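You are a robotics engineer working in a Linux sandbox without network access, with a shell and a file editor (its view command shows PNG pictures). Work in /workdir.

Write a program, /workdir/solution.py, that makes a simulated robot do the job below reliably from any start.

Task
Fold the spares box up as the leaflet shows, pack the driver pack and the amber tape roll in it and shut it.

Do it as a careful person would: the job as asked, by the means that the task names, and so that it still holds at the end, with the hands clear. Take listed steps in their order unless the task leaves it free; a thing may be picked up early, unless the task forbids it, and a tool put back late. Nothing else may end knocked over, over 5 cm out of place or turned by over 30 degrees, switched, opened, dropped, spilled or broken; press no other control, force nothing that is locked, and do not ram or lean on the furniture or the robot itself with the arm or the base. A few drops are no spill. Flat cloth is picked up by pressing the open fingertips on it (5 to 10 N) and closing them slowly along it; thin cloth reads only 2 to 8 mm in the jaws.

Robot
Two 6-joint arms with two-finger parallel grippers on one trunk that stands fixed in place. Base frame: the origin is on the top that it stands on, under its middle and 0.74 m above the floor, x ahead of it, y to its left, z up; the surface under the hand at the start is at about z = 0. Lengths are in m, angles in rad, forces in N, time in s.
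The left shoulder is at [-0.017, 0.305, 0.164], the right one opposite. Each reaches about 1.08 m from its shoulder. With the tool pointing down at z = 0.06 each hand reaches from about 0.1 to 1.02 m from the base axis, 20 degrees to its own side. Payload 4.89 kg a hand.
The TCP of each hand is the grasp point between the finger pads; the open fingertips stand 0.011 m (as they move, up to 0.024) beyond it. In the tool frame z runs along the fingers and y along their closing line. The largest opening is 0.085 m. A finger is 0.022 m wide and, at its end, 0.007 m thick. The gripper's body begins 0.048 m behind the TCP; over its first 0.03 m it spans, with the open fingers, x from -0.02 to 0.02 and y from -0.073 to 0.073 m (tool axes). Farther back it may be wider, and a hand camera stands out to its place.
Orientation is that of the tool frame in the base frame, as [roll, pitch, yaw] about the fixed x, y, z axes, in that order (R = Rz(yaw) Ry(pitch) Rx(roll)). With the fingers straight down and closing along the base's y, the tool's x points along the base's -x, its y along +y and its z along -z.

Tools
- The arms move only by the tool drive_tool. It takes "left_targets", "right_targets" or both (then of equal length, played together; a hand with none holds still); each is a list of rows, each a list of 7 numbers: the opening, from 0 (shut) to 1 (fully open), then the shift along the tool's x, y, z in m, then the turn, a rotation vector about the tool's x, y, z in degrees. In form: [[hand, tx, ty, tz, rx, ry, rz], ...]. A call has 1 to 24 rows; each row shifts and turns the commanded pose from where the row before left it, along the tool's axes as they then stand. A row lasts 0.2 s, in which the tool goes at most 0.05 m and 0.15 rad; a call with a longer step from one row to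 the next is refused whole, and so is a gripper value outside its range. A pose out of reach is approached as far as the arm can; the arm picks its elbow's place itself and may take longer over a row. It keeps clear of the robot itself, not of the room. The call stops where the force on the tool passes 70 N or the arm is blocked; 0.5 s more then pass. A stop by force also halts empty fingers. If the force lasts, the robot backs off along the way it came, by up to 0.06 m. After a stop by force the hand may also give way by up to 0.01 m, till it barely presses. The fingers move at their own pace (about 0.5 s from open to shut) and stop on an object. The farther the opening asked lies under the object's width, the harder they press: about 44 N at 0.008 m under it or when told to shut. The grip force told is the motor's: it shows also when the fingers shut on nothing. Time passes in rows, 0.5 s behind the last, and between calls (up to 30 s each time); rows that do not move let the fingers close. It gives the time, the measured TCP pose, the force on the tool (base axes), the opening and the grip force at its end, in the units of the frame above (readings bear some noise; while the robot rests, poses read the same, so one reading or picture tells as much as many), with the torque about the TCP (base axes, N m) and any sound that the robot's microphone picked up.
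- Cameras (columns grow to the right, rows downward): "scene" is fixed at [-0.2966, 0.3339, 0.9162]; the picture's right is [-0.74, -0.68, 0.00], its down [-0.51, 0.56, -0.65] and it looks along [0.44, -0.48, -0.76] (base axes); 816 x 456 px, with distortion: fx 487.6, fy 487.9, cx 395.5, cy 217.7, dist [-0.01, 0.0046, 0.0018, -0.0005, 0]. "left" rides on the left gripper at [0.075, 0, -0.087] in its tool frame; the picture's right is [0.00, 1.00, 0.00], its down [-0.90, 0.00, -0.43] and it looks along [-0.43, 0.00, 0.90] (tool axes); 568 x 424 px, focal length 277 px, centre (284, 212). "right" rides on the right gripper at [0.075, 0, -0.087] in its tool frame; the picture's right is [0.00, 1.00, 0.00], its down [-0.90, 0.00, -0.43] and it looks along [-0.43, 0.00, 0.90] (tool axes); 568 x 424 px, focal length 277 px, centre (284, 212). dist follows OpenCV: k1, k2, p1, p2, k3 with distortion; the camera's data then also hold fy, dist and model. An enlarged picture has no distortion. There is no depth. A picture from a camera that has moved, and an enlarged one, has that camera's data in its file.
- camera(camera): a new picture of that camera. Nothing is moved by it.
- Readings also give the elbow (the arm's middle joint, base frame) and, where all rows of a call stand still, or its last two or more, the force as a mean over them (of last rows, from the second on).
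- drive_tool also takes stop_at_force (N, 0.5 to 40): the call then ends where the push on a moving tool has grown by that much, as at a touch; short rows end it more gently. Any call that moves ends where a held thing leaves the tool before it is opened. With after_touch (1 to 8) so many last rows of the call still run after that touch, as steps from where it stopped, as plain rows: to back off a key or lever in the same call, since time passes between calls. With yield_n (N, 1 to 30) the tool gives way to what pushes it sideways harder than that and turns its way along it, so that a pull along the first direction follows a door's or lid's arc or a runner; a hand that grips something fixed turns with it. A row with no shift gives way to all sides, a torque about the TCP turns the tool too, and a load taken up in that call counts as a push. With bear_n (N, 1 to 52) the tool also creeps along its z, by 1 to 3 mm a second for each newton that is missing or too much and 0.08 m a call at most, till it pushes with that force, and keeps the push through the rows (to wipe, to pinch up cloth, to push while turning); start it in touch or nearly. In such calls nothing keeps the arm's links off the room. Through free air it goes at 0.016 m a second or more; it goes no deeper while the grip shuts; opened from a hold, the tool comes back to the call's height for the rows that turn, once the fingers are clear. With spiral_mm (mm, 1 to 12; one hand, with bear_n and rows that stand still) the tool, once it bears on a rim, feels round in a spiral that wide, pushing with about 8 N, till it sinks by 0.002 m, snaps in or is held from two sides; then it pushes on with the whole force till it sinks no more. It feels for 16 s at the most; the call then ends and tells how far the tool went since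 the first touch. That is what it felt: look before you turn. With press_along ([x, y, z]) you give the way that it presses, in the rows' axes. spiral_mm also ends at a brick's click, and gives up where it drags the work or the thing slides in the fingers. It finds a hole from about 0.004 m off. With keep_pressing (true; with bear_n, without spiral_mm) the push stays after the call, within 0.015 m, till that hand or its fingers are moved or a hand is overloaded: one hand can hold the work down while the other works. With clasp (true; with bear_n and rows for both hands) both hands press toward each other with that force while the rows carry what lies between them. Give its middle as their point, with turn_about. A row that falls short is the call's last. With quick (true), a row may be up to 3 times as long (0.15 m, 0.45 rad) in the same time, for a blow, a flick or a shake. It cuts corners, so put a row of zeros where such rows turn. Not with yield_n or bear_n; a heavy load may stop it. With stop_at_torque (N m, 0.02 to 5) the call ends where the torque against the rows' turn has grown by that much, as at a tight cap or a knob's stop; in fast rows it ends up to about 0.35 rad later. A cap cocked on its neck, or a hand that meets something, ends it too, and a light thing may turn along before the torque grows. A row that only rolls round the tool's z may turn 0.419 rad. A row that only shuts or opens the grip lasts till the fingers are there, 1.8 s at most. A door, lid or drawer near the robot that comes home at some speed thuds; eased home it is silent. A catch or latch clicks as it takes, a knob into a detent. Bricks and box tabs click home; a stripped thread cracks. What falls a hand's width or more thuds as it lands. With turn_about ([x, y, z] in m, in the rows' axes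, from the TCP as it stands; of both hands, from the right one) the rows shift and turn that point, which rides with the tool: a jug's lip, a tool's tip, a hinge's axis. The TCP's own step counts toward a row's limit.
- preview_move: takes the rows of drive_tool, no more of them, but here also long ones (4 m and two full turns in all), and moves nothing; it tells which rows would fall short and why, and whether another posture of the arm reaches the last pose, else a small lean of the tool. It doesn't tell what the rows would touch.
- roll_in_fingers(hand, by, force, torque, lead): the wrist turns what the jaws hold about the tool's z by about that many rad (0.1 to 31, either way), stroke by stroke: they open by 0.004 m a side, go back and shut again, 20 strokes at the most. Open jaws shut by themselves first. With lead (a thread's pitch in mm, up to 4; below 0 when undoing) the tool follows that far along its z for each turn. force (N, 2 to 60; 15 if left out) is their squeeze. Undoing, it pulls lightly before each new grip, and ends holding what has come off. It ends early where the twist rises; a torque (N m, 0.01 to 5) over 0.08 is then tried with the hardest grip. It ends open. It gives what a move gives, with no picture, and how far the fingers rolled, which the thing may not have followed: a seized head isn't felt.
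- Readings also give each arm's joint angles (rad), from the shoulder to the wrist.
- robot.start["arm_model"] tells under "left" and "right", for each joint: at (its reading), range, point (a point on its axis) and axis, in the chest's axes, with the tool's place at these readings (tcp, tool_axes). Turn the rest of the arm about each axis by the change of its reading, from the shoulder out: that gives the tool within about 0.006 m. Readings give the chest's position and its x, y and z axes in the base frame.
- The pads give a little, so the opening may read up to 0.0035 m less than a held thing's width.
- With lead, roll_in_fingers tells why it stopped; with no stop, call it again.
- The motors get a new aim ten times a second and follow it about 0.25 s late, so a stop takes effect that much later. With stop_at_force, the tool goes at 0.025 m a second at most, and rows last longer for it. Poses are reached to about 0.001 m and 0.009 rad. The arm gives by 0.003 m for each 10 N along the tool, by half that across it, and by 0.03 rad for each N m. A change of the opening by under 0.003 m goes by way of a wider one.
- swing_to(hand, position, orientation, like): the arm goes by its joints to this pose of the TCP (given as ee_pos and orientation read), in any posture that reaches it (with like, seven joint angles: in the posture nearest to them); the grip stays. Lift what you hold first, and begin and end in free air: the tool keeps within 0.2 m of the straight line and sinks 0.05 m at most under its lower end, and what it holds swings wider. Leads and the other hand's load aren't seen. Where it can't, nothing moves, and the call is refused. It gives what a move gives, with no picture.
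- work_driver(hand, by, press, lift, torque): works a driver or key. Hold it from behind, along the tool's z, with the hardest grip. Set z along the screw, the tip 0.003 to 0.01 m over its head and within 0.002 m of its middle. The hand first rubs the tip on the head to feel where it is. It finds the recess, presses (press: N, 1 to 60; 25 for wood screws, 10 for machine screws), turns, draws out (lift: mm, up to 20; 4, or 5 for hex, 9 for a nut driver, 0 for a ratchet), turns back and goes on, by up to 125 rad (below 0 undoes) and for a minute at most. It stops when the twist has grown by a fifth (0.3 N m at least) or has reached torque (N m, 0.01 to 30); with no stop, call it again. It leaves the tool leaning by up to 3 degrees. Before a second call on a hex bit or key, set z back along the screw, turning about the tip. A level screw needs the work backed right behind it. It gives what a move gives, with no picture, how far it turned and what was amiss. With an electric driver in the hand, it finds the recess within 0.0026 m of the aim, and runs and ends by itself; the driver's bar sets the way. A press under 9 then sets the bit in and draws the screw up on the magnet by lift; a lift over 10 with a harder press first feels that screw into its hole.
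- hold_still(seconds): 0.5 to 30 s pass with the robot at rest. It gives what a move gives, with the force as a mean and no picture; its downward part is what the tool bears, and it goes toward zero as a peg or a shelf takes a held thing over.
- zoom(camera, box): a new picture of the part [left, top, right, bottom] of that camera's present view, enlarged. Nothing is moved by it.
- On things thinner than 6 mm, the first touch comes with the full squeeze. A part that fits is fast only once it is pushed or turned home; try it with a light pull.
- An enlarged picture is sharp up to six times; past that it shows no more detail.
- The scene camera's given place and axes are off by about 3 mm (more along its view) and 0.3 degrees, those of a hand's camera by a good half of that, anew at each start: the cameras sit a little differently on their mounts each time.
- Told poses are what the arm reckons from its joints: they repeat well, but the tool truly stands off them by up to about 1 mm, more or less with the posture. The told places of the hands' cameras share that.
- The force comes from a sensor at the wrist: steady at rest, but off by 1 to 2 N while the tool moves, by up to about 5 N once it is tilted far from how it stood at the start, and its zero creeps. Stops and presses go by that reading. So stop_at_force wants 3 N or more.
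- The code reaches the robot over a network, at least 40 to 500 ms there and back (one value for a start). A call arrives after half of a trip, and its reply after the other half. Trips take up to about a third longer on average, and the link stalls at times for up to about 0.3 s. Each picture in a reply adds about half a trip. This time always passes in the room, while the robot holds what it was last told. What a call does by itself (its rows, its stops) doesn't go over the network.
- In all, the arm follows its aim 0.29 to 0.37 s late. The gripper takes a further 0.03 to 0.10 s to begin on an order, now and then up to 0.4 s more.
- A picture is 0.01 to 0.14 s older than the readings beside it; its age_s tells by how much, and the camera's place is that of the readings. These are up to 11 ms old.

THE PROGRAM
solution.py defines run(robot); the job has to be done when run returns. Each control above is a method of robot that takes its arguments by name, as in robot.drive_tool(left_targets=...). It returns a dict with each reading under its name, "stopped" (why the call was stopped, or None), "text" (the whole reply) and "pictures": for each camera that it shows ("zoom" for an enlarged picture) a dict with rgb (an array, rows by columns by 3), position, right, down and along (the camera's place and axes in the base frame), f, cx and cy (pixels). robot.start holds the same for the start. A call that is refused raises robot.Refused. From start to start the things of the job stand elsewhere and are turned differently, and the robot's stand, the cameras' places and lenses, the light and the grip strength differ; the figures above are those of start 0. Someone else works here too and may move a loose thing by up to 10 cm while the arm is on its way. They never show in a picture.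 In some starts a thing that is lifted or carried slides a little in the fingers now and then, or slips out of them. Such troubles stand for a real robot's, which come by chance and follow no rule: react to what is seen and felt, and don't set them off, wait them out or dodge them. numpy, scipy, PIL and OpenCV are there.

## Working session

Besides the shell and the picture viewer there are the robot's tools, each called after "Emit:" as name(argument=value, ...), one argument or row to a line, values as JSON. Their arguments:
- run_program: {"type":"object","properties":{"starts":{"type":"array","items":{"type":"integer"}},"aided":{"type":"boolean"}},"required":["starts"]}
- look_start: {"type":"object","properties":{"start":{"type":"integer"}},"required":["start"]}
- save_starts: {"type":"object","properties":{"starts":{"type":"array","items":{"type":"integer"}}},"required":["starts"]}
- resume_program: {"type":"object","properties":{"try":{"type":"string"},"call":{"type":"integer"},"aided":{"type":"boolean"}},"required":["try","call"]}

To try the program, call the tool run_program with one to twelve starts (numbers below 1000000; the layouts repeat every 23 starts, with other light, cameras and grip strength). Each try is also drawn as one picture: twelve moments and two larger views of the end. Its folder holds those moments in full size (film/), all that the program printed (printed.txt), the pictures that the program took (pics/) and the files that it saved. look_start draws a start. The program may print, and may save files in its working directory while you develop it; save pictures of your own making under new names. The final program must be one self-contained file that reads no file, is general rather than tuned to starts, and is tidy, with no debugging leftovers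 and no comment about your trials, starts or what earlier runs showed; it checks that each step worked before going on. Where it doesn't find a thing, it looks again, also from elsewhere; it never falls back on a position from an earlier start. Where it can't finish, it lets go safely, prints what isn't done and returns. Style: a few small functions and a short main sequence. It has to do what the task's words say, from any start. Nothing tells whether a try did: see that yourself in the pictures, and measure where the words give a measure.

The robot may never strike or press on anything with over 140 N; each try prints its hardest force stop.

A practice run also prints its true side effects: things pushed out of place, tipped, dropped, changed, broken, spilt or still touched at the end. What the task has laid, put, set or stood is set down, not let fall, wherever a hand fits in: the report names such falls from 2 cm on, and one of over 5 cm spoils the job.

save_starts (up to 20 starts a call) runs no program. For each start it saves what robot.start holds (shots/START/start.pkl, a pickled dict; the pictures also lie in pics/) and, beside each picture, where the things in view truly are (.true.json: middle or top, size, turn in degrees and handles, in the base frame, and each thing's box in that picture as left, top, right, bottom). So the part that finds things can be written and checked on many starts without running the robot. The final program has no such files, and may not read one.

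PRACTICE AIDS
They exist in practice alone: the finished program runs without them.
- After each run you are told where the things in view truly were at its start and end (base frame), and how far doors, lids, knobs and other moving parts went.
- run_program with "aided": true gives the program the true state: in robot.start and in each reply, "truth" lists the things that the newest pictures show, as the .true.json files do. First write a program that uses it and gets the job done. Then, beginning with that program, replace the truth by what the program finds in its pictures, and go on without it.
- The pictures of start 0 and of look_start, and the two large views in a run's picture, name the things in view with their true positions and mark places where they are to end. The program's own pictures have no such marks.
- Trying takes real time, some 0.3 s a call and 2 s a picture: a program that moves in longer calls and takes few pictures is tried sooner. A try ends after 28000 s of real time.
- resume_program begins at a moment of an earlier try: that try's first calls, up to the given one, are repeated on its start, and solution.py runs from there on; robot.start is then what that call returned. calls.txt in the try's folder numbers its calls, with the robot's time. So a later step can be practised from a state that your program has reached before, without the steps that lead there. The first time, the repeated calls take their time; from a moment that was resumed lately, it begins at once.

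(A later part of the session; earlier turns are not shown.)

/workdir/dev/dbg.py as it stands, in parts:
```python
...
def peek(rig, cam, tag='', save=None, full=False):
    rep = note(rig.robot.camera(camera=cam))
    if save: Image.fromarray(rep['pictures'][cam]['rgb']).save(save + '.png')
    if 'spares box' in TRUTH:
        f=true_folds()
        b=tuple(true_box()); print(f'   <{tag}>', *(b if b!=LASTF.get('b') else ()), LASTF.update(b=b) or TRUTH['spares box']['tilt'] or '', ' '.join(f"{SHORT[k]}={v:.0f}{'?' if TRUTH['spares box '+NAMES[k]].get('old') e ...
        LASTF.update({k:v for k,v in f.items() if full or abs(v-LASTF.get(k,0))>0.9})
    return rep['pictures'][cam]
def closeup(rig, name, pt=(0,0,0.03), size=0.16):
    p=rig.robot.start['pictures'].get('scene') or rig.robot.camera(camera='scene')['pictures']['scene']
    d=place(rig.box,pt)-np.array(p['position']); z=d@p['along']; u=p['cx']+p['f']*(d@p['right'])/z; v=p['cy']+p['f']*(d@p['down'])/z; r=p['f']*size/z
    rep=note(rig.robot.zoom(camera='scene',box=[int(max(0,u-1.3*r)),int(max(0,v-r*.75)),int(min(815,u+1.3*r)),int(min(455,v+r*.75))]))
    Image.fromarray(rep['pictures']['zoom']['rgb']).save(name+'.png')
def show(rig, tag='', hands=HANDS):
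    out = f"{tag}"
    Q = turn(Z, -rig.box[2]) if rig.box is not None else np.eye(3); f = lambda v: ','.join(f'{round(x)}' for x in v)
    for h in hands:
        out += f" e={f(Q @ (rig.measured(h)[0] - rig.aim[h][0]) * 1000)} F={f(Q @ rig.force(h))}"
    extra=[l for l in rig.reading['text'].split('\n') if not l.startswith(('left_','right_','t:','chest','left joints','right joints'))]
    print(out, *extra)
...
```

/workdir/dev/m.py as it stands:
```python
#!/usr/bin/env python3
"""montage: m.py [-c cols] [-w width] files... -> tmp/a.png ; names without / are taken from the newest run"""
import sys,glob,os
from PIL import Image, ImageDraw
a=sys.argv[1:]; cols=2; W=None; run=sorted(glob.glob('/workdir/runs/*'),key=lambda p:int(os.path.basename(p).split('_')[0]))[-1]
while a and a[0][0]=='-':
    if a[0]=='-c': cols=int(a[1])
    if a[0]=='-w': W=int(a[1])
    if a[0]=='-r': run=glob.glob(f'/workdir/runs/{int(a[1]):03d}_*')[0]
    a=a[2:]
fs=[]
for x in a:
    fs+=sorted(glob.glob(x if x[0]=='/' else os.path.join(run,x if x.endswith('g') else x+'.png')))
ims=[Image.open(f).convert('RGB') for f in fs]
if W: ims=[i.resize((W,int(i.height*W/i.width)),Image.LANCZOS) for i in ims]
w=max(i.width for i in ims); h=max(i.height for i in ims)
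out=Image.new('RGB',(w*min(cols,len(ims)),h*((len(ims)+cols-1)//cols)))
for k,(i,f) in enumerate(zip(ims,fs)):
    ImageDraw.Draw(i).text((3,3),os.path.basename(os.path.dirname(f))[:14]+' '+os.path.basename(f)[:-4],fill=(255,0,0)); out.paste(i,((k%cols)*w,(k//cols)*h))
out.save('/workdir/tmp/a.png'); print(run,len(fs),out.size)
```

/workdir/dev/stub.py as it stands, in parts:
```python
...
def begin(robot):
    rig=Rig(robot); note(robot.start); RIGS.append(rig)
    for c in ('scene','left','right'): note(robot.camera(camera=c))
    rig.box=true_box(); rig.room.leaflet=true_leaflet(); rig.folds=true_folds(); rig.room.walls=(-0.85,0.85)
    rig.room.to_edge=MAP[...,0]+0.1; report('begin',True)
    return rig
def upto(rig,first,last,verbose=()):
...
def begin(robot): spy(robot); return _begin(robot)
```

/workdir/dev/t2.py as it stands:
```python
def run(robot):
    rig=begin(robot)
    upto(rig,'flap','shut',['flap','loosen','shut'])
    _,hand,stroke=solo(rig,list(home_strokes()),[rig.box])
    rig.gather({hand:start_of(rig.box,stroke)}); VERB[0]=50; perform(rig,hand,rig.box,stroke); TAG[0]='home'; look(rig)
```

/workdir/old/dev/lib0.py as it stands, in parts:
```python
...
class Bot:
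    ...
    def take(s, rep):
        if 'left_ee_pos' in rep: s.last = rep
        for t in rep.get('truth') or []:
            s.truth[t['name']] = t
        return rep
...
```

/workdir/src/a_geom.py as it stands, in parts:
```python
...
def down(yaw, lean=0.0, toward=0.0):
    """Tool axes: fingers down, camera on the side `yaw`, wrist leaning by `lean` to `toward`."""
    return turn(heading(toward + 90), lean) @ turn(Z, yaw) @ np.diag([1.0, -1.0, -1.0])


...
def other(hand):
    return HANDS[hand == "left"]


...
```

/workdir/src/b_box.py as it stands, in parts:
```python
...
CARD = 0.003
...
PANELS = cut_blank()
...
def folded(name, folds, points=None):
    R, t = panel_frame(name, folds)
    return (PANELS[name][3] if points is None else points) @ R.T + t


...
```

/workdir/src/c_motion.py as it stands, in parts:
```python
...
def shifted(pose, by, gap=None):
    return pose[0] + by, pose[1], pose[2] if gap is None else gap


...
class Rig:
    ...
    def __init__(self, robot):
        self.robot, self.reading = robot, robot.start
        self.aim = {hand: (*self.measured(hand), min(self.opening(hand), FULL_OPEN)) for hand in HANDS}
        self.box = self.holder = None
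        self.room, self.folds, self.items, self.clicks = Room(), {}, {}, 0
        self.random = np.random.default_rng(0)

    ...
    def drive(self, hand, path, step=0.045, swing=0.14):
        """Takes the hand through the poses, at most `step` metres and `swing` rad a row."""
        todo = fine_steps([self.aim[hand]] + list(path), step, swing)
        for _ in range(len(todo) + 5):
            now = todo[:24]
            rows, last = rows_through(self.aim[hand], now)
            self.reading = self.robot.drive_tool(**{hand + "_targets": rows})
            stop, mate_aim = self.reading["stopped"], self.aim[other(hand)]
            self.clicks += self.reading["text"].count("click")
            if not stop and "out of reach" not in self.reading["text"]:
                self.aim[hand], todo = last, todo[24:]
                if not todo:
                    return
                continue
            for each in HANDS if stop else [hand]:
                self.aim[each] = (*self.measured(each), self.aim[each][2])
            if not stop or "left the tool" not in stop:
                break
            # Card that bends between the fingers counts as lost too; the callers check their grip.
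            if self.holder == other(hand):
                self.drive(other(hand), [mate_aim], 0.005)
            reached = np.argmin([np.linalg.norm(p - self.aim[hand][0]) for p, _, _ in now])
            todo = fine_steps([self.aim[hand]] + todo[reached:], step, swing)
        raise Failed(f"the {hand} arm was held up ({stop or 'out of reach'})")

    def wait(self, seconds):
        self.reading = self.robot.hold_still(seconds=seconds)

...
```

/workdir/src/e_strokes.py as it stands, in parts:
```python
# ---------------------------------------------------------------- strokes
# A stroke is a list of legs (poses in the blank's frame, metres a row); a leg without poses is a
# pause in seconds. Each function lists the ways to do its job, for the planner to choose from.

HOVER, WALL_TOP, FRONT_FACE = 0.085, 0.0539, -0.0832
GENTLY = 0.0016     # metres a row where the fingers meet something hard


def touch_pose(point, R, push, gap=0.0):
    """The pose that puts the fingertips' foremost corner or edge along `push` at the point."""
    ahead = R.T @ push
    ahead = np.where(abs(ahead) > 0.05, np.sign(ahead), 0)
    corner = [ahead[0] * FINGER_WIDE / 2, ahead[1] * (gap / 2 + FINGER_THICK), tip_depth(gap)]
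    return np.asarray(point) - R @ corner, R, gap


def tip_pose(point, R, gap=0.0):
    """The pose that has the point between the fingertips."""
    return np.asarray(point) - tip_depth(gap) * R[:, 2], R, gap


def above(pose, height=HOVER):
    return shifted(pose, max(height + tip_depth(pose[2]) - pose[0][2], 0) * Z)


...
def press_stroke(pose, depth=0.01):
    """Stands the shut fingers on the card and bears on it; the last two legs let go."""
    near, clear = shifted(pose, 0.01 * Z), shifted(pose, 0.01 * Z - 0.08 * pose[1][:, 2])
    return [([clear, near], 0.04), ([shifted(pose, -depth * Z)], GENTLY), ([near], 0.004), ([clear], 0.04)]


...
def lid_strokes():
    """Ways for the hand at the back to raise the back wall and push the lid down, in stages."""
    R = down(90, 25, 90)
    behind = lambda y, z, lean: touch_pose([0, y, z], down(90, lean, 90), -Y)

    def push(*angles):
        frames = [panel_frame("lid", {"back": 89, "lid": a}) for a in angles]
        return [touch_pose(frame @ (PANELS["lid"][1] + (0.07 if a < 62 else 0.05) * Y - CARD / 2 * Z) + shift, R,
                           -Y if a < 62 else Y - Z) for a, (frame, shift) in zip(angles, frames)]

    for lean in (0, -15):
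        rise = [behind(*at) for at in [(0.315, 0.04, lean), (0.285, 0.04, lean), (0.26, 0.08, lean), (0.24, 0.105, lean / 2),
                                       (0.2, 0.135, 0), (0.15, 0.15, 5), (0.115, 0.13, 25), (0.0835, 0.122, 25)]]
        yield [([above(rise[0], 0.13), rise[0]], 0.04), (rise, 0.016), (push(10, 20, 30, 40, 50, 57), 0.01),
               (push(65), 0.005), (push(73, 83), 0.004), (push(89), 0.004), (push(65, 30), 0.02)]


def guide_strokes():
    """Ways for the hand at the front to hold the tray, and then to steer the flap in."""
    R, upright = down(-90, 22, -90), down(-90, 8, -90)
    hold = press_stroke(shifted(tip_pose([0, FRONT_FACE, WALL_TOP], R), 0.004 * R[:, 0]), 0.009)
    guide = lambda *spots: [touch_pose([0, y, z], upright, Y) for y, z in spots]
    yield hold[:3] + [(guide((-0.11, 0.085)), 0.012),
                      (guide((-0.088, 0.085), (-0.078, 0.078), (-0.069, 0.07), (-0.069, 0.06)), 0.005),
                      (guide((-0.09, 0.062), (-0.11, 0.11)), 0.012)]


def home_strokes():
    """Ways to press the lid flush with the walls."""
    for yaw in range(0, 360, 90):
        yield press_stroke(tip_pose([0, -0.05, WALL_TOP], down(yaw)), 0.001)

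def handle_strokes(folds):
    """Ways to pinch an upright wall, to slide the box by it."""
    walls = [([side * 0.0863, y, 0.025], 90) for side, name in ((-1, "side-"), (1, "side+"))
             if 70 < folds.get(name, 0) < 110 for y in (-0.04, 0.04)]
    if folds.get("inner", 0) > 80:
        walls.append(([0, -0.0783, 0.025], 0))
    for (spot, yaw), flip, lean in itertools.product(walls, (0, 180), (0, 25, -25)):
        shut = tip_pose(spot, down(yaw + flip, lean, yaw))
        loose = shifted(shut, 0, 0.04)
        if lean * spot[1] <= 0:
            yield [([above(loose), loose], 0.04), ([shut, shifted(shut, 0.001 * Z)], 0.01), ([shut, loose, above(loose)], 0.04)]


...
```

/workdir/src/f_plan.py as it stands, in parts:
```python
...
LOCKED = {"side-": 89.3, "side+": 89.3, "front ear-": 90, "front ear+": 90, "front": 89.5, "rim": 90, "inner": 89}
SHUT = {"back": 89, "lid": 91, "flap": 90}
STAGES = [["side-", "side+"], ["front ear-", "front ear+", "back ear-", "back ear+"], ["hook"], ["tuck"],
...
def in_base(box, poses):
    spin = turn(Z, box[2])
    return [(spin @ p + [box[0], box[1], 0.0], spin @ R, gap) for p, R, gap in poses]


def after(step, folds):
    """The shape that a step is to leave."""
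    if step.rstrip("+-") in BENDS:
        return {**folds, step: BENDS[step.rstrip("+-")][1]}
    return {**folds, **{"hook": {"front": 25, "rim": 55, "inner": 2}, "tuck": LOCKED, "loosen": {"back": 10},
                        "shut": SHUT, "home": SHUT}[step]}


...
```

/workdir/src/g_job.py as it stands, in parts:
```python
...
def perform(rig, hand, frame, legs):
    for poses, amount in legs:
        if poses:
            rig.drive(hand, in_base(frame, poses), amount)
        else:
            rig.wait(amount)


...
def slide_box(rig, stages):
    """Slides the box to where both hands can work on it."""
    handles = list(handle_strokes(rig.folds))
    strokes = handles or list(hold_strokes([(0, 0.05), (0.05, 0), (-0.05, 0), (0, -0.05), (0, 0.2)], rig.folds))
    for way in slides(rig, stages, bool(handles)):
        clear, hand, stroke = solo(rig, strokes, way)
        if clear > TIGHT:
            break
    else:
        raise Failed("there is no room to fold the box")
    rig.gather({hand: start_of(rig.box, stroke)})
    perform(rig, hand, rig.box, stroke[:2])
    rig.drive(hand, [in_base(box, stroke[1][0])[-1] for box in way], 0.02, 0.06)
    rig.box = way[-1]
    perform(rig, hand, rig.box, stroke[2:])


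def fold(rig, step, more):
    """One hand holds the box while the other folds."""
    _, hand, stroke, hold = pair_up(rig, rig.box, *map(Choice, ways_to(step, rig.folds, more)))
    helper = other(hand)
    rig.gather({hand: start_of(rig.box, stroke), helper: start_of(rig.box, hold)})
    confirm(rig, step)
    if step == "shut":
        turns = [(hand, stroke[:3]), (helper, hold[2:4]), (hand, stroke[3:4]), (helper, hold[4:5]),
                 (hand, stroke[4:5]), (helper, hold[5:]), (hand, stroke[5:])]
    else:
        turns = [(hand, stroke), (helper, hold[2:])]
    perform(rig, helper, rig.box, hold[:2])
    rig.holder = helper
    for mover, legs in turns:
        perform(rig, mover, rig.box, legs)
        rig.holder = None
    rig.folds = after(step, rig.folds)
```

Emit:
resume_program(
  try="055_start4",
  call=263,
  aided=true,
)

```text
start 4: the program ran to its end; ended at 655 s after 107 calls; force stops 0; side effects: none; picture: runs/061_start4/film.png
truly, at the start (base frame, m): spares box middle [0.248, -0.04, 0.002], turned 160.0 degrees; spares box inside top [0.248, -0.042, 0.003], turned 160.0 degrees; amber tape roll middle [0.004, 0.179, 0.008], turned 50.0 degrees; box leaflet middle [0.564, -0.037, 0.133], turned -85.0 degrees; spares box left front ear middle [0.39, 0.022, 0.002], turned to -0.0 degrees (shut 90.0, open 0.0); spares box left side middle [0.354, -0.079, 0.002], turned to 0.0 degrees (shut 90.0, open 0.0); spares box left back ear middle [0.317, -0.179, 0.002], turned to 0.0 degrees (shut 90.0, open 0.0); spares box front wall middle [0.285, 0.06, 0.002], turned to -0.0 degrees (shut 90.0, open 0.0); spares box wall top middle [0.295, 0.087, 0.002], turned to -0.0 degrees (shut 90.0, open 0.0); spares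 box inner wall middle [0.305, 0.114, 0.002], turned to -0.0 degrees (shut 90.0, open 0.0); spares box left lid wing middle [0.271, -0.275, 0.002], turned to 0.0 degrees (shut 90.0, open 0.0); spares box back wall middle [0.211, -0.141, 0.002], turned to -0.0 degrees (shut 90.0, open 0.0)
truly, at the end (base frame, m): spares box middle [0.293, 0.062, 0.002], turned 180.0 degrees; driver pack middle [0.224, 0.221, 0.009], turned 68.0 degrees; spares box inside top [0.293, 0.06, 0.003], turned 180.0 degrees; amber tape roll middle [0.004, 0.179, 0.008], turned 50.0 degrees; spares box wall top middle [0.293, 0.14, 0.052], turned to 92.7 degrees (shut 90.0, open 0.0); spares box right lid wing middle [0.211, -0.147, 0.04], turned to 92.2 degrees (shut 90.0, open 0.0); spares box inner wall middle [0.293, 0.136, 0.027], turned to 86.5 degrees (shut 90.0, open 0.0); spares box left front ear middle [0.351, 0.14, 0.027], turned to 89.6 degrees (shut 90.0, open 0.0); spares box front wall middle [0.293, 0.143, 0.027], turned to 89.5 degrees (shut 90.0, open 0.0); spares box left side middle [0.38, 0.061, 0.027], turned to 89.6 degrees (shut 90.0, open 0.0); spares box right back ear middle [0.235, -0.017, 0.027], turned to 88.6 degrees (shut 90.0, open 0.0); spares box lid middle [0.292, -0.146, 0.02], turned to -1.4 degrees (shut 90.0, open 0.0); spares box lid flap middle [0.292, -0.226, 0.051], turned to 70.8 degrees (shut 90.0, open 0.0); spares box left lid wing middle [0.374, -0.147, 0.04], turned to 89.8 degrees (shut 90.0, open 0.0); spares box left back ear middle [0.351, -0.019, 0.027], turned to 86.3 degrees (shut 90.0, open 0.0); spares box back wall middle [0.293, -0.045, 0.006], turned to 9.1 degrees (shut 90.0, open 0.0)
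truly, parts that move: spares box left front ear turns from 90 (shut) to 0 (open) degrees: -0 at the start, -0 to 89.6 on the way, 89.6 at the end; spares box left side turns from 90 (shut) to 0 (open) degrees: 0 at the start, 0 to 89.7 on the way, 89.6 at the end; spares box left back ear turns from 90 (shut) to 0 (open) degrees: 0 at the start, 0 to 86.3 on the way, 86.3 at the end; spares box front wall turns from 90 (shut) to 0 (open) degrees: -0 at the start, -0 to 89.9 on the way, 89.5 at the end; spares box wall top turns from 90 (shut) to 0 (open) degrees: -0 at the start, -0 to 92.8 on the way, 92.7 at the end; spares box inner wall turns from 90 (shut) to 0 (open) degrees: -0 at the start, -0 to 86.5 on the way, 86.5 at the end; spares box left lid wing turns from 90 (shut) to 0 (open) degrees: 0 at the start, 0 to 92.3 on the way, 89.8 at the end; spares box back wall turns from 90 (shut) to 0 (open) degrees: -0 at the start, -0.1 to 40.1 on the way, 9.1 at the end
```

```bash
cd /workdir && dev/l
```

```text
## /workdir/runs/061_start4
   <begin> 0.292 0.062 -180.0  S-=90 S+=90 FE-=90 BE-=86 BE+=89 FR=90 RIM=93 IN=86 BK=-0 LID=0 W-=92 W+=92
## flap
l1 e=-1,-1,-1 F=-1,0,0 | 0.292 0.062 -180.0  
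l2 e=-2,-1,8 F=5,-4,24 |  
r3 e=1,0,0 F=0,1,1 |  
r4 e=1,0,2 F=2,0,7 |  
r5 e=-1,6,2 F=-1,22,6 | 0.292 0.063 -180.0  
r6 e=0,2,1 F=-1,7,3 | 0.293 0.064 -180.0  FL=58
r7 e=1,0,0 F=0,0,0 |  FL=26
r8 e=1,0,0 F=0,0,1 |  
r9 e=0,1,1 F=0,2,3 |  FL=130
r10 e=0,1,1 F=0,2,3 |  
r11 e=1,0,-1 F=0,1,0 |  FL=71
l12 e=-1,-1,-1 F=-1,0,-1 | 0.292 0.062 -180.0  
l13 e=0,-1,0 F=-1,0,0 |  
   <look t=561> 0.292 0.062 -180.0  
## loosen
l1 e=-1,-1,-1 F=0,-1,-1 |  
l2 e=-1,-1,8 F=3,-3,24 |  
r3 e=0,0,0 F=0,1,0 |  
r4 e=0,1,0 F=0,4,-6 | 0.293 0.061 180.0  BK=40 LID=3 W-=90
r5 e=0,1,0 F=-1,0,-6 |  BK=9 LID=-3
l6 e=-1,-1,-1 F=-1,-1,-2 | 0.292 0.062 180.0  
l7 e=-1,-1,-1 F=-1,0,-2 |  
   <look t=589> 0.292 0.062 180.0  
## shut
l1 e=-1,-1,0 F=-1,0,-1 |  
l2 e=-1,0,8 F=6,-2,24 | 0.293 0.062 180.0  
r3 e=0,0,0 F=0,0,-2 |  
r4 e=0,0,0 F=-1,1,3 |  FE+=90 LID=-1
r5 e=0,0,0 F=0,1,2 |  
l6 e=-1,-1,-1 F=-1,0,-1 |  
l7 e=-1,-1,-1 F=-1,0,-1 |  
r8 e=0,1,0 F=0,1,3 |  
l9 e=-1,0,-1 F=-1,-1,0 |  
r10 e=-1,0,0 F=0,1,3 |  
l11 e=-1,-1,-1 F=-1,-1,-1 |  
r12 e=0,0,0 F=0,1,3 |  
r13 e=0,1,0 F=0,0,3 |  
   <look t=636> 0.293 0.062 180.0  
r50 e=-1,0,0 F=0,0,1 |  
r51 e=-1,0,0 F=0,1,0 |  
r52 e=-1,0,0 F=0,0,0 |  
r53 e=0,1,0 F=0,0,0 |  
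   <look t=655> 0.293 0.062 180.0  
```

```bash
cd /workdir && python3 dev/m.py -w 480 v03 v04 && sed -n 22,62p old/dev/e17.py | cut -c1-260; echo ----; sed -n '/^def run/,$p' runs/042_start4/solution.py | cut -c1-260 | head -60
```

```text
/workdir/runs/061_start4 2 (960, 358)
        let_go(rig)
        for h in HANDS: park(rig,h)
    def wing_lift():
        for s_,yaw in itertools.product((1,-1),(90,270)):
            def at(back,gap):
                F,t=panel_frame('back',{'back':back}); R=down(yaw,10,90)
                return F@(np.array([s_*0.0818,0.225,0.02])-tip_depth(0)*R[:,2])+t,F@R,gap
            yield [([above(at(0,0.025)),at(0,0.025)],0.04),([at(0,0.0)]+[at(a,0.0) for a in range(0,37,6)],0.03),([at(36,0.025),shifted(at(36,0.025),0.04*Z)],0.03)]
    c,hand,st,pose=plan_fold(rig,rig.box,list(wing_lift()),hold_poses([(0,-0.01)]),box_spheres(rig.box,rig.folds)); print(c,hand)
    hold(rig,other(hand),pose,0.009)
    rig.travel(hand,in_base(rig.box,st[0][0])[0])
    for leg,step in st:
        for k in range(3):
            stop=rig.drive(hand,in_base(rig.box,leg),step); show(rig,'lift'); peek(rig,'left')
            if not stop: break
            rig.drive(other(hand),[shifted(pose,-0.009*Z)]); leg=leg[-1:]
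    let_go(rig); rig.box=true_box(); rig.folds=true_folds(); park(rig,'right')
    held=rim_hold(rig,'left'); show(rig,'hold'); peek(rig,'left'); rig.box=true_box()
    P=lambda y,z,l:touch_pose(np.array([0,y,z]),down(90,l,90),-Y)
    rig.travel('right',in_base(rig.box,[P(0.32,0.12,0)])[0])
    go('right',[P(0.32,0.008,0),P(0.3,0.008,0),P(0.285,0.03,0),P(0.26,0.08,0),P(0.24,0.105,0),P(0.2,0.135,0)],0.02)
    go('right',[P(0.15,0.15,5)]); go('right',[P(0.115,0.13,25)]); go('right',[P(0.0835,0.122,25)]); R=down(90,25,90)
    go('right',[on_lid(89,a,0.07,R) for a in (10,20,30)],0.01)
    go('right',[on_lid(89,a,0.07,R) for a in (40,50,58)],0.01)
    closeup(rig,'a',(0,0.0,0.05),0.18)
    F=down(-90,10,-90)
    go('left',[shifted(held,0.01*Z),shifted(held,0.02*Z-0.02*Y),shifted(on_flap(58,70,0.028,F),-0.04*Y+0.015*Z),shifted(on_flap(58,70,0.028,F),-0.005*Y+0.012*Z)])
    go('left',[on_flap(60,72,0.028,F)],0.005)
    stop=touch_pose(np.array([0,0.0835,0.04]),R,-Y)
    go('right',[on_lid(88,58,r,R) for r in (0.04,0.01)]+[shifted(stop,0.015*Z),stop],0.008)
    closeup(rig,'b',(0,0.0,0.05),0.18)
    for a,f in ((63,82),(67,94),(70,103),(75,103),(78,101)):
        go('left',[on_flap(a,f,0.027,F)],0.005)
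    closeup(rig,'c',(0,0.0,0.05),0.18)
    e=on_flap(78,101,0.027,F)
    go('left',[shifted(e,-0.012*Y)],0.004)
    go('left',[shifted(e,-0.012*Y+0.06*Z)])
    top=lambda a:touch_pose(folded('lid',{'back':90,'lid':a},PANELS['lid'][1]+0.135*Y-CARD/2*Z),F,-Z)
    for L in ((66,82),(88,),(91,),(93,)): go('left',[top(a) for a in L],0.008)
    go('left',[top(60)],0.01)
    go('right',[shifted(stop,0.02*Y),shifted(stop,0.02*Y+0.08*Z)],0.01)
----
def run(robot):
    rig=begin(robot); n=[0]
    def go(hand,leg,step=0.012):
        S=poses_spheres(hand,in_base(rig.box,leg)); 
        stop=rig.drive(hand,in_base(rig.box,leg),step); show(rig,n[0]); peek(rig,'left',save=f'l{n[0]:02d}'); n[0]+=1
        if stop or 'out of reach' in rig.reading['text'] or np.linalg.norm(rig.force(hand))>35: raise Failed(stop)
    R=down(90,25,90)
    rig.aim['left']=shifted(rig.aim['left'],0*Z,0.0); rig.aim['right']=in_base(rig.box,[on_lid(89,58,0.07,R)])[0]
    F=down(-90,5,-90)
    G=lambda y,z:touch_pose(np.array([0,y,z]),F,Y)
    go('left',[G(-0.11,0.085)])
    go('right',[on_lid(89,a,0.07,R) for a in (62,66)],0.005)
    go('left',[G(y,z) for y,z in ((-0.088,0.085),(-0.078,0.078),(-0.069,0.07),(-0.069,0.059))],0.005)
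    closeup(rig,'b',(0,0.0,0.05),0.18)
    for a in (72,79): go('right',[on_lid(89,a,0.07,R)],0.004)
    closeup(rig,'c',(0,0.0,0.05),0.18)
    go('left',[G(-0.09,0.06),G(-0.09,0.11)])
    top=lambda a:touch_pose(folded('lid',{'back':90,'lid':a},PANELS['lid'][1]+0.14*Y-CARD/2*Z),F,-Z)
    for L in ((68,82),(88,),(91,),(93,)): go('left',[top(a) for a in L],0.008)
    go('right',[on_lid(89,40,0.07,R)],0.01)
    go('left',[top(60)],0.004)
    rig.holder=None; rig.folds=true_folds()
    rig.reading=robot.hold_still(seconds=20); peek(rig,'left',full=True)
    for h in HANDS: park(rig,h)
    closeup(rig,'z',(0,0.0,0.02),0.18); peek(rig,'left',full=True)
_run=run
def run(robot):
    import traceback
    try: _run(robot)
    except Exception as e:
        print(traceback.format_exc()[-900:]); r=robot.hold_still(seconds=0.5)
        rig=RIGS[-1]; print(rig.reading['text'])
        for h in HANDS: print(h,'aim',rig.aim[h][0],joints_for(h,*rig.aim[h][:2]))
```

View /workdir/tmp/a.png

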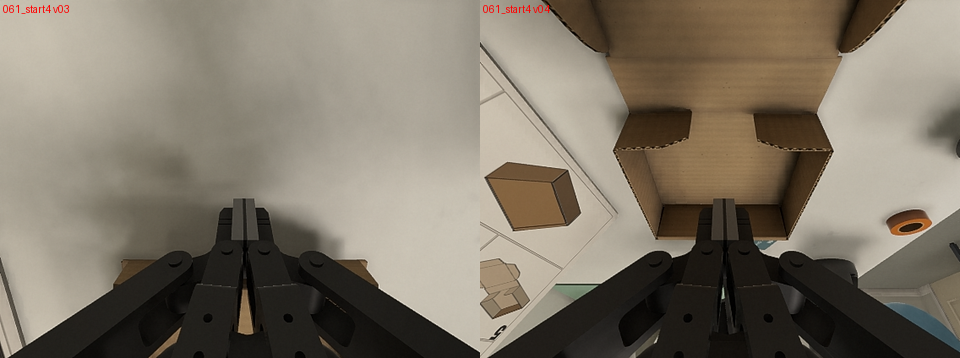

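```bash
cd /workdir && python3 - <<'E'
p='src/e_strokes.py'; s=open(p).read()
old=s[s.index("        rise = [behind(*at)"):s.index("        yield [([above(rise[0], 0.13)")]
new='''        rise = [behind(y - 0.0004 * lean, z, lean) for y, z in
                [(0.315 - 0.0006 * lean, 0.006), (0.281, 0.004), (0.278, 0.017), (0.27, 0.043), (0.255, 0.075)]]
        rise += [behind(*at) for at in [(0.238, 0.104, lean / 2), (0.2, 0.135, 0), (0.15, 0.15, 5), (0.115, 0.13, 25), (0.0835, 0.122, 25)]]
'''
s=s.replace(old,new).replace("(rise, 0.016), (push(10","(rise, 0.01), (push(10")
open(p,'w').write(s)
E
awk '$2>586 && $2<592' runs/061_start4/calls.txt; sed -i "s/upto(rig,'flap'/upto(rig,'shut'/" dev/t2.py; dev/b stub t2 zz
```

```text
319 586.5 s drive_tool
320 588.6 s drive_tool
321 588.8 s camera
322 589.0 s camera
```

Emit:
resume_program(
  try="061_start4",
  call=322,
  aided=true,
)

```text
start 4: the program ran to its end; ended at 665 s after 53 calls; force stops 0; side effects: none; picture: runs/062_start4/film.png
truly, at the start (base frame, m): spares box middle [0.248, -0.04, 0.002], turned 160.0 degrees; spares box inside top [0.248, -0.042, 0.003], turned 160.0 degrees; amber tape roll middle [0.004, 0.179, 0.008], turned 50.0 degrees; box leaflet middle [0.564, -0.037, 0.133], turned -85.0 degrees; spares box left front ear middle [0.39, 0.022, 0.002], turned to -0.0 degrees (shut 90.0, open 0.0); spares box left side middle [0.354, -0.079, 0.002], turned to 0.0 degrees (shut 90.0, open 0.0); spares box left back ear middle [0.317, -0.179, 0.002], turned to 0.0 degrees (shut 90.0, open 0.0); spares box front wall middle [0.285, 0.06, 0.002], turned to -0.0 degrees (shut 90.0, open 0.0); spares box wall top middle [0.295, 0.087, 0.002], turned to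 -0.0 degrees (shut 90.0, open 0.0); spares box inner wall middle [0.305, 0.114, 0.002], turned to -0.0 degrees (shut 90.0, open 0.0); spares box left lid wing middle [0.271, -0.275, 0.002], turned to 0.0 degrees (shut 90.0, open 0.0); spares box back wall middle [0.211, -0.141, 0.002], turned to -0.0 degrees (shut 90.0, open 0.0)
truly, at the end (base frame, m): spares box middle [0.294, 0.083, 0.002], turned 180.0 degrees; driver pack middle [0.224, 0.221, 0.009], turned 68.0 degrees; spares box inside top [0.294, 0.081, 0.003], turned 180.0 degrees; amber tape roll middle [0.004, 0.179, 0.008], turned 50.0 degrees; spares box lid flap middle [0.294, 0.009, 0.197], turned to 71.3 degrees (shut 90.0, open 0.0); spares box left lid wing middle [0.376, -0.001, 0.118], turned to 89.8 degrees (shut 90.0, open 0.0); spares box lid middle [0.294, -0.021, 0.117], turned to 46.3 degrees (shut 90.0, open 0.0); spares box right lid wing middle [0.213, -0.001, 0.118], turned to 92.2 degrees (shut 90.0, open 0.0); spares box wall top middle [0.294, 0.162, 0.052], turned to 92.5 degrees (shut 90.0, open 0.0); spares box left side middle [0.381, 0.083, 0.027], turned to 89.6 degrees (shut 90.0, open 0.0); spares box inner wall middle [0.294, 0.158, 0.027], turned to 86.7 degrees (shut 90.0, open 0.0); spares box front wall middle [0.294, 0.165, 0.027], turned to 89.5 degrees (shut 90.0, open 0.0); spares box left back ear middle [0.352, 0.003, 0.027], turned to 86.9 degrees (shut 90.0, open 0.0); spares box right front ear middle [0.237, 0.162, 0.027], turned to 89.6 degrees (shut 90.0, open 0.0); spares box right side middle [0.207, 0.083, 0.027], turned to 89.6 degrees (shut 90.0, open 0.0); spares box back wall middle [0.294, -0.015, 0.021], turned to 50.8 degrees (shut 90.0, open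 0.0)
truly, parts that move: spares box left front ear turns from 90 (shut) to 0 (open) degrees: -0 at the start, -0 to 89.6 on the way, 89.6 at the end; spares box left side turns from 90 (shut) to 0 (open) degrees: 0 at the start, 0 to 89.7 on the way, 89.6 at the end; spares box left back ear turns from 90 (shut) to 0 (open) degrees: 0 at the start, 0 to 90 on the way, 86.9 at the end; spares box front wall turns from 90 (shut) to 0 (open) degrees: -0 at the start, -0 to 90.5 on the way, 89.5 at the end; spares box wall top turns from 90 (shut) to 0 (open) degrees: -0 at the start, -0 to 92.8 on the way, 92.5 at the end; spares box inner wall turns from 90 (shut) to 0 (open) degrees: -0 at the start, -0 to 86.7 on the way, 86.7 at the end; spares box left lid wing turns from 90 (shut) to 0 (open) degrees: 0 at the start, 0 to 92.3 on the way, 89.8 at the end; spares box back wall turns from 90 (shut) to 0 (open) degrees: -0 at the start, -0.1 to 90.5 on the way, 50.8 at the end
```

```bash
cd /workdir && dev/l
```

```text
## /workdir/runs/062_start4
   <begin> 0.292 0.062 180.0  S-=90 S+=90 BE-=86 BE+=89 FR=90 RIM=93 IN=86 BK=9 LID=-3 W-=90 W+=92 FL=70
## shut
l1 e=0,1,0 F=-1,-1,-1 | 0.292 0.062 180.0  
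l2 e=0,1,8 F=6,-2,24 | 0.293 0.062 180.0  
r3 e=1,0,1 F=0,0,-1 |  
r4 e=1,1,1 F=0,3,4 | 0.294 0.064 180.0  BE-=88 FR=90 BK=66 LID=38
r5 e=1,1,1 F=0,1,5 |  BE-=90 BE+=90 BK=90 LID=53
l6 e=0,1,0 F=-1,0,-2 | 0.293 0.064 180.0  FR=90
l7 e=0,1,0 F=-1,0,-1 |  
r8 e=1,1,1 F=0,2,4 | 0.293 0.07 180.0  LID=59
l9 e=0,0,-1 F=-1,-2,-1 |  FL=103
r10 e=1,1,6 F=3,6,18 | 0.294 0.07 180.0  LID=70 FL=114
l11 e=0,0,0 F=-1,-1,-1 |  LID=77 FL=97
r12 e=1,1,1 F=-1,0,6 |  LID=86 FL=93
r13 e=1,1,0 F=0,1,2 | 0.294 0.082 180.0  BE-=88 BE+=89 BK=64 LID=55 FL=71
   <look t=642> 0.294 0.083 180.0  FE+=90 BK=51 LID=46
l50 e=0,0,0 F=-1,-1,0 | 0.294 0.083 180.0  FE-=90
l51 e=0,1,0 F=-1,0,0 |  
l52 e=0,1,0 F=-1,0,-1 |  
l53 e=0,0,0 F=0,-1,-1 |  
   <look t=665> 0.294 0.083 180.0  
```

```bash
cd /workdir && awk '$1>322 && $2<642' runs/062_start4/calls.txt | tr '\n' ';'; cat runs/042_start4/log.txt | cut -c1-200 | sed -z 's/\n   <>/ |/g'
```

```text
323 589.2 s camera;324 589.4 s camera;325 589.6 s camera;326 594.0 s drive_tool;327 596.2 s drive_tool;328 596.3 s camera;329 596.5 s camera;330 597.9 s drive_tool;331 598.1 s camera;332 601.4 s drive_tool;333 601.5 s camera;334 603.6 s drive_tool;335 603.7 s camera;336 609.5 s drive_tool;337 612.8 s drive_tool;338 612.9 s camera;339 616.1 s drive_tool;340 616.2 s camera;341 618.2 s drive_tool;342 618.3 s camera;343 620.1 s drive_tool;344 620.2 s camera;345 621.8 s drive_tool;346 622.0 s camera;347 625.7 s drive_tool;348 625.8 s camera;349 627.8 s drive_tool;350 628.0 s camera;351 630.3 s drive_tool;352 630.4 s camera;353 631.8 s drive_tool;354 631.9 s camera;355 633.8 s drive_tool;356 634.0 s camera;357 638.0 s drive_tool;   <> 0.29 0.076 179.0  S-=89 S+=89 BE-=90 BE+=90 FR=89 RIM=90 BK=90 LID=54 W-=93 W+=89 FL=68 | 0.29 0.076 179.0   | 0.29 0.076 179.0  
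[0] t=610 L e=-0.2,0.4,0.2 F=-0.9,-0.6,-1.1 R e=1.4,2.7,1.0 F=0.1,1.1,4.5 | 0.29 0.076 179.0  
[1] t=612 L e=-0.1,0.5,0.1 F=-0.6,-0.2,-1.0 R e=0.9,2.5,0.8 F=0.2,1.1,4.6 | 0.291 0.077 179.0  LID=62
[2] t=616 L e=-0.1,-0.0,-0.3 F=-0.8,-1.2,0.0 R e=1.1,2.6,0.7 F=0.3,1.5,3.8 | 0.29 0.076 179.0  LID=63 FL=97
[3] t=618 L e=-0.2,-0.1,-0.4 F=-0.9,-1.4,-0.1 R e=0.8,2.9,2.0 F=-0.2,2.7,7.1 | 0.291 0.077 179.0  FE+=90 LID=69 FL=103
[4] t=620 L e=-0.1,-0.3,-0.7 F=-1.3,-2.8,-1.6 R e=0.9,2.8,3.5 F=-0.3,3.1,9.9 | 0.291 0.077 179.0  LID=78 FL=106
[5] t=623 L e=0.6,-0.3,0.0 F=-0.8,-0.8,-0.8 R e=1.0,2.2,1.4 F=-1.5,0.8,6.0 | 0.291 0.077 179.0  LID=81 FL=96
[6] t=627 L e=-0.5,0.4,0.5 F=-0.6,-0.2,-0.5 R e=1.3,2.3,0.9 F=-0.9,0.9,4.9 | 0.291 0.077 179.0  IN=89 LID=82
[7] t=628 L e=0.1,0.7,0.4 F=-0.5,-0.7,0.0 R e=1.5,2.1,0.6 F=-0.1,1.3,3.6 | 0.29 0.077 179.0  BK=89 LID=89 FL=90
[8] t=630 L e=-0.5,0.6,0.7 F=-0.9,-0.1,0.2 R e=1.5,2.1,0.6 F=-0.0,1.4,3.1 | 0.29 0.077 179.0  LID=92 FL=88
[9] t=631 L e=-0.7,0.2,1.7 F=-0.1,-1.1,3.3 R e=1.5,2.1,0.6 F=0.2,1.3,3.0 | 0.29 0.077 179.0  LID=94 FL=86
[10] t=633 L e=-0.7,0.3,1.7 F=0.1,-1.0,3.7 R e=1.1,2.3,0.2 F=0.9,0.7,2.8 | 0.29 0.077 179.0  
[11] t=638 L e=0.1,0.6,0.9 F=-0.6,-1.0,-1.3 R e=1.0,2.2,0.1 F=-0.0,0.8,2.3 | 0.29 0.077 179.0  BK=88 | 0.29 0.077 179.0  S-=90 S+=90 FE+=90 BE-=90? BE+=90 FR=89 RIM=90 IN=89? BK=88 LID=94 W-=93 W+=89 FL=86 | 0.29 0.077 179.0  S-=90 S+=90 FE+=90 BE-=90? BE+=90 FR=89 RIM=90 IN=89 BK=88 LID=94 W-=93 W+=89 FL=86
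```

```bash
cd /workdir && cat > dev/t3.py <<'E'
def run(robot):
    rig=begin(robot); n=[0]
    def go(hand,leg,step=0.004,tag=''):
        rig.drive(hand,in_base(rig.box,leg),step); show(rig,f'{n[0]} {tag}',[hand]); peek(rig,'left',save=f'l{n[0]:02d}'); n[0]+=1
    F=down(-90,8,-90); R=down(90,25,90)
    top=lambda a:touch_pose(folded('lid',{'back':90,'lid':a},PANELS['lid'][1]+0.135*Y-CARD/2*Z),F,-Z)
    go('left',[top(66),top(82)],0.01); go('left',[top(86)])
    rig.drive('right',[shifted(rig.aim['right'],0.01*Z)],0.002); rig.drive('right',[shifted(rig.aim['right'],0.06*Z)]); show(rig,'released'); peek(rig,'left')
    for a,w in [(86,0),(88,0),(90,0),(93,0),(93,20),(93,30)]:
        go('left',[top(a)],0.002,f'press {a}')
        if w: rig.wait(w)
        go('left',[top(80)],0.004,'off'); rig.wait(4); peek(rig,'left'); rig.wait(4); peek(rig,'left')
    go('left',[top(60)],0.01)
    for k in range(4): rig.wait(30); peek(rig,'left')
    closeup(rig,'z',(0,0,0.02),0.18)
E
dev/b stub t3 zz
```

```text
(no output)
```

Emit:
resume_program(
  try="062_start4",
  call=354,
  aided=true,
)

```text
start 4: the program ran to its end; ended at 912 s after 72 calls; force stops 0; side effects: none; picture: runs/063_start4/film.png
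truly, at the start (base frame, m): spares box middle [0.248, -0.04, 0.002], turned 160.0 degrees; spares box inside top [0.248, -0.042, 0.003], turned 160.0 degrees; amber tape roll middle [0.004, 0.179, 0.008], turned 50.0 degrees; box leaflet middle [0.564, -0.037, 0.133], turned -85.0 degrees; spares box left front ear middle [0.39, 0.022, 0.002], turned to -0.0 degrees (shut 90.0, open 0.0); spares box left side middle [0.354, -0.079, 0.002], turned to 0.0 degrees (shut 90.0, open 0.0); spares box left back ear middle [0.317, -0.179, 0.002], turned to 0.0 degrees (shut 90.0, open 0.0); spares box front wall middle [0.285, 0.06, 0.002], turned to -0.0 degrees (shut 90.0, open 0.0); spares box wall top middle [0.295, 0.087, 0.002], turned to -0.0 degrees (shut 90.0, open 0.0); spares box inner wall middle [0.305, 0.114, 0.002], turned to -0.0 degrees (shut 90.0, open 0.0); spares box left lid wing middle [0.271, -0.275, 0.002], turned to 0.0 degrees (shut 90.0, open 0.0); spares box back wall middle [0.211, -0.141, 0.002], turned to -0.0 degrees (shut 90.0, open 0.0)
truly, at the end (base frame, m): spares box middle [0.294, 0.07, 0.002], turned 180.0 degrees; driver pack middle [0.224, 0.221, 0.009], turned 68.0 degrees; spares box inside top [0.294, 0.069, 0.003], turned 180.0 degrees; amber tape roll middle [0.004, 0.179, 0.008], turned 50.0 degrees; spares box lid middle [0.294, 0.063, 0.049], turned to 94.8 degrees (shut 90.0, open 0.0); spares box wall top middle [0.294, 0.149, 0.052], turned to 92.4 degrees (shut 90.0, open 0.0); spares box inner wall middle [0.294, 0.145, 0.027], turned to 86.8 degrees (shut 90.0, open 0.0); spares box lid flap middle [0.294, 0.14, 0.025], turned to 84.9 degrees (shut 90.0, open 0.0); spares box front wall middle [0.294, 0.152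, 0.027], turned to 89.5 degrees (shut 90.0, open 0.0); spares box back wall middle [0.294, -0.012, 0.027], turned to 87.7 degrees (shut 90.0, open 0.0); spares box right front ear middle [0.237, 0.149, 0.027], turned to 89.6 degrees (shut 90.0, open 0.0); spares box right back ear middle [0.236, -0.008, 0.027], turned to 89.5 degrees (shut 90.0, open 0.0); spares box right lid wing middle [0.213, 0.066, 0.029], turned to 91.8 degrees (shut 90.0, open 0.0); spares box left lid wing middle [0.376, 0.065, 0.029], turned to 89.8 degrees (shut 90.0, open 0.0); spares box right side middle [0.207, 0.071, 0.027], turned to 89.7 degrees (shut 90.0, open 0.0); spares box left side middle [0.381, 0.07, 0.027], turned to 89.7 degrees (shut 90.0, open 0.0)
truly, parts that move: spares box left front ear turns from 90 (shut) to 0 (open) degrees: -0 at the start, -0 to 90 on the way, 89.6 at the end; spares box left side turns from 90 (shut) to 0 (open) degrees: 0 at the start, 0 to 89.7 on the way, 89.7 at the end; spares box left back ear turns from 90 (shut) to 0 (open) degrees: 0 at the start, 0 to 90 on the way, 89.6 at the end; spares box front wall turns from 90 (shut) to 0 (open) degrees: -0 at the start, -0 to 90.5 on the way, 89.5 at the end; spares box wall top turns from 90 (shut) to 0 (open) degrees: -0 at the start, -0 to 92.7 on the way, 92.4 at the end; spares box inner wall turns from 90 (shut) to 0 (open) degrees: -0 at the start, -0 to 86.8 on the way, 86.8 at the end; spares box left lid wing turns from 90 (shut) to 0 (open) degrees: 0 at the start, 0 to 89.9 on the way, 89.8 at the end; spares box back wall turns from 90 (shut) to 0 (open) degrees: -0 at the start, -0 to 90.5 on the way, 87.7 at the end
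```

```bash
cd /workdir && dev/l
```

```text
## /workdir/runs/063_start4
   <begin> 0.294 0.07 180.0  S-=90 S+=90 BE-=90 BE+=90 FR=89 RIM=92 IN=87 BK=90 LID=86 W-=90 W+=92 FL=93
0  e=0,0,0 F=-1,0,-1 | 0.294 0.07 180.0  
1  e=0,0,0 F=-1,0,0 |  
released e=0,0,0 F=-1,0,0 e=0,0,0 F=0,0,3 |  BK=89 LID=88 FL=92
2 press 86 e=0,0,0 F=0,-1,0 |  
3 off e=0,0,0 F=-1,-1,-1 |  BK=87 FL=90 |   |  
4 press 88 e=0,0,0 F=-1,0,0 |  LID=91 FL=89
5 off e=0,0,0 F=-1,-1,-1 |   |   |  
6 press 90 e=0,0,0 F=-1,-1,0 |  LID=93 FL=87
7 off e=0,0,0 F=-1,-1,-1 |   |   |  
8 press 93 e=0,0,1 F=0,-1,4 |  LID=95 FL=85
9 off e=0,0,0 F=-1,0,-1 |   |   |  
10 press 93 e=0,0,2 F=1,-1,4 |  
11 off e=0,0,0 F=-1,0,-1 |   |   |  
12 press 93 e=0,0,2 F=0,-1,5 |  
13 off e=0,0,0 F=-1,-1,-1 |   |   |  
14  e=0,0,0 F=-1,-1,-1 |   |   |   |   |  
```

```bash
cd /workdir && python3 - <<'E'
p='src/e_strokes.py'; s=open(p).read()
s=s.replace('''# pause in seconds. Each function''','''# pause in seconds, and BREAK parts its phases. Each function''')
s=s.replace('''# A stroke is a list of legs (poses in the blank's frame, metres a row); a leg without poses is a
# pause in seconds, and BREAK parts its phases. Each function lists the ways to do its job, for the planner to choose from.
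''','''# A stroke is a list of legs (poses in the blank's frame, metres a row); a leg without poses is a
# pause in seconds, and BREAK parts its phases. Each function lists the ways to do its job, for the
# planner to choose from.
''')
s=s.replace("GENTLY = 0.0016 ","BREAK = ([], 0)\nGENTLY = 0.0016 ")
s=s.replace('''def touch_pose(''','''def phases(stroke):
    return [list(legs) for is_break, legs in itertools.groupby(stroke, lambda leg: leg is BREAK) if not is_break]


def touch_pose(''',1)
s=s.replace('"""Stands the shut fingers on the card and bears on it; the last two legs let go."""','"""Stands the shut fingers on the card and bears on it; then lets go."""')
s=s.replace("([shifted(pose, -depth * Z)], GENTLY), ([near], 0.004)","([shifted(pose, -depth * Z)], GENTLY), BREAK, ([near], 0.004)")
s=s.replace("(0.07 if a < 62 else 0.05)","(0.07 if a < 62 else 0.048)")
s=s.replace('''(push(10, 20, 30, 40, 50, 57), 0.01),
               (push(65), 0.005), (push(73, 83), 0.004), (push(89), 0.004), (push(65, 30), 0.02)]''','''(push(10, 20, 30, 40, 50, 58), 0.01), BREAK,
               (push(65), 0.003), BREAK, (push(73, 82), 0.003), BREAK, ([above(push(82)[0], 0.12)], 0.02)]''')
old=s[s.index("def guide_strokes"):s.index("def handle_strokes")]
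new='''def guide_strokes():
    """Ways for the hand at the front to hold the tray, steer the flap in and press the lid home."""
    R, upright = down(-90, 22, -90), down(-90, 8, -90)
    hold = press_stroke(shifted(tip_pose([0, FRONT_FACE, WALL_TOP], R), 0.004 * R[:, 0]), 0.009)
    guide = lambda *spots: [touch_pose([0, y, z], upright, Y) for y, z in spots]
    on_lid = lambda *heights: [touch_pose([0, -0.053, WALL_TOP + z], upright, -Z) for z in heights]
    yield hold[:-1] + [(guide((-0.11, 0.085)), 0.012), BREAK,
                       (guide((-0.088, 0.085), (-0.078, 0.078), (-0.07, 0.07), (-0.07, 0.06)), 0.005), BREAK,
                       (guide((-0.09, 0.062), (-0.09, 0.115)) + on_lid(0.06, 0.035), 0.01),
                       (on_lid(0.002), 0.004), ([], 10), BREAK, (on_lid(0.012), GENTLY), (on_lid(0.07), 0.02)]


'''
s=s.replace(old,new)
s=s.replace("([shut, shifted(shut, 0.001 * Z)], 0.01), ([shut, loose, above(loose)], 0.04)]","([shut, shifted(shut, 0.001 * Z)], 0.01), BREAK,\n                   ([shut, loose, above(loose)], 0.04)]")
open(p,'w').write(s)

p='src/f_plan.py'; s=open(p).read()
s=s.replace('''"shut": SHUT, "home": SHUT}''','''"shut": SHUT}''').replace('SHUT = {"back": 89, "lid": 91, "flap": 90}','SHUT = {"back": 88, "lid": 92, "flap": 88}')
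open(p,'w').write(s)

p='src/c_motion.py'; s=open(p).read()
s=s.replace("self.box = self.holder = None","self.box = None")
s=s.replace("if self.holder == other(hand):","if np.linalg.norm(self.aim[other(hand)][0] - mate_aim[0]) > 0.003:")
open(p,'w').write(s)

p='src/g_job.py'; s=open(p).read()
old=s[s.index('    if step == "shut":'):s.index("    rig.folds = after(step")]
new='''    for helping, working in itertools.zip_longest(phases(hold), phases(stroke), fillvalue=[]):
        perform(rig, helper, rig.box, helping)
        perform(rig, hand, rig.box, working)
'''
s=s.replace(old,new)
old=s[s.index("    perform(rig, hand, rig.box, stroke[:2])"):s.index("def fold(")]
new='''    take, let_go = phases(stroke)
    perform(rig, hand, rig.box, take)
    rig.drive(hand, [in_base(box, take[-1][0])[-1] for box in way], 0.02, 0.06)
    rig.box = way[-1]
    perform(rig, hand, rig.box, let_go)


'''
s=s.replace(old,new)
open(p,'w').write(s)
E
cat > dev/t2.py <<'E'
def run(robot):
    rig=begin(robot)
    upto(rig,'shut','shut',['shut'])
E
dev/b stub t2 zz
```

```text
(no output)
```

Emit:
resume_program(
  try="061_start4",
  call=322,
  aided=true,
)

```text
start 4: the program ran to its end; ended at 602 s after 4 calls; force stops 0; side effects: none; picture: runs/064_start4/film.png
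truly, at the start (base frame, m): spares box middle [0.248, -0.04, 0.002], turned 160.0 degrees; spares box inside top [0.248, -0.042, 0.003], turned 160.0 degrees; amber tape roll middle [0.004, 0.179, 0.008], turned 50.0 degrees; box leaflet middle [0.564, -0.037, 0.133], turned -85.0 degrees; spares box left front ear middle [0.39, 0.022, 0.002], turned to -0.0 degrees (shut 90.0, open 0.0); spares box left side middle [0.354, -0.079, 0.002], turned to 0.0 degrees (shut 90.0, open 0.0); spares box left back ear middle [0.317, -0.179, 0.002], turned to 0.0 degrees (shut 90.0, open 0.0); spares box front wall middle [0.285, 0.06, 0.002], turned to -0.0 degrees (shut 90.0, open 0.0); spares box wall top middle [0.295, 0.087, 0.002], turned to -0.0 degrees (shut 90.0, open 0.0); spares box inner wall middle [0.305, 0.114, 0.002], turned to -0.0 degrees (shut 90.0, open 0.0); spares box left lid wing middle [0.271, -0.275, 0.002], turned to 0.0 degrees (shut 90.0, open 0.0); spares box back wall middle [0.211, -0.141, 0.002], turned to -0.0 degrees (shut 90.0, open 0.0)
truly, at the end (base frame, m): spares box middle [0.292, 0.062, 0.002], turned 180.0 degrees; driver pack middle [0.224, 0.221, 0.009], turned 68.0 degrees; spares box inside top [0.292, 0.06, 0.003], turned 180.0 degrees; amber tape roll middle [0.004, 0.179, 0.008], turned 50.0 degrees; spares box right back ear middle [0.234, -0.017, 0.027], turned to 88.6 degrees (shut 90.0, open 0.0); spares box right lid wing middle [0.211, -0.148, 0.037], turned to 92.2 degrees (shut 90.0, open 0.0); spares box left back ear middle [0.35, -0.019, 0.027], turned to 86.3 degrees (shut 90.0, open 0.0); spares box back wall middle [0.292, -0.045, 0.005], turned to 8.7 degrees (shut 90.0, open 0.0); spares box lid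 middle [0.292, -0.147, 0.017], turned to -2.6 degrees (shut 90.0, open 0.0); spares box right side middle [0.206, 0.062, 0.027], turned to 89.6 degrees (shut 90.0, open 0.0); spares box left lid wing middle [0.374, -0.148, 0.037], turned to 89.9 degrees (shut 90.0, open 0.0); spares box lid flap middle [0.292, -0.227, 0.046], turned to 70.2 degrees (shut 90.0, open 0.0); spares box wall top middle [0.293, 0.14, 0.052], turned to 92.7 degrees (shut 90.0, open 0.0); spares box left side middle [0.379, 0.061, 0.027], turned to 89.6 degrees (shut 90.0, open 0.0); spares box inner wall middle [0.293, 0.136, 0.027], turned to 86.5 degrees (shut 90.0, open 0.0); spares box front wall middle [0.293, 0.144, 0.027], turned to 89.5 degrees (shut 90.0, open 0.0)
truly, parts that move: spares box left front ear turns from 90 (shut) to 0 (open) degrees: -0 at the start, -0 to -0 on the way, -0 at the end; spares box left side turns from 90 (shut) to 0 (open) degrees: 0 at the start, 0 to 89.6 on the way, 89.6 at the end; spares box left back ear turns from 90 (shut) to 0 (open) degrees: 0 at the start, 0 to 86.3 on the way, 86.3 at the end; spares box front wall turns from 90 (shut) to 0 (open) degrees: -0 at the start, -0 to 89.5 on the way, 89.5 at the end; spares box wall top turns from 90 (shut) to 0 (open) degrees: -0 at the start, -0 to 92.7 on the way, 92.7 at the end; spares box inner wall turns from 90 (shut) to 0 (open) degrees: -0 at the start, -0 to 86.5 on the way, 86.5 at the end; spares box left lid wing turns from 90 (shut) to 0 (open) degrees: 0 at the start, 0 to 89.9 on the way, 89.9 at the end; spares box back wall turns from 90 (shut) to 0 (open) degrees: -0 at the start, -0 to 8.7 on the way, 8.7 at the end
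```

```bash
cd /workdir && dev/l
```

```text
## /workdir/runs/064_start4
   <begin> 0.292 0.062 180.0  S-=90 S+=90 BE-=86 BE+=89 FR=90 RIM=93 IN=86 BK=9 LID=-3 W-=90 W+=92 FL=70
## slide
Traceback (most recent call last):
  File "solution.py", line 1088, in run
    try: _run(robot)
         ~~~~^^^^^^^
  File "solution.py", line 1084, in run
    upto(rig,'shut','shut',['shut'])
    ~~~~^^^^^^^^^^^^^^^^^^^^^^^^^^^^
  File "solution.py", line 1071, in upto
    else: slide_box(rig,stages); print('goal',rig.box)
          ~~~~~~~~~^^^^^^^^^^^^
  File "solution.py", line 968, in slide_box
    raise Failed("there is no room to fold the box")
<run_path>.Failed: there is no room to fold the box

taken
left aim [ 0.2601 -0.0491  0.2493] [ 0.9049  0.0286  1.7944  1.8261  1.5773 -2.2347]
right aim [ 0.3791 -0.2302  0.3598] [ 0.1674 -0.347   1.821   1.4766  1.571  -0.6111]
```

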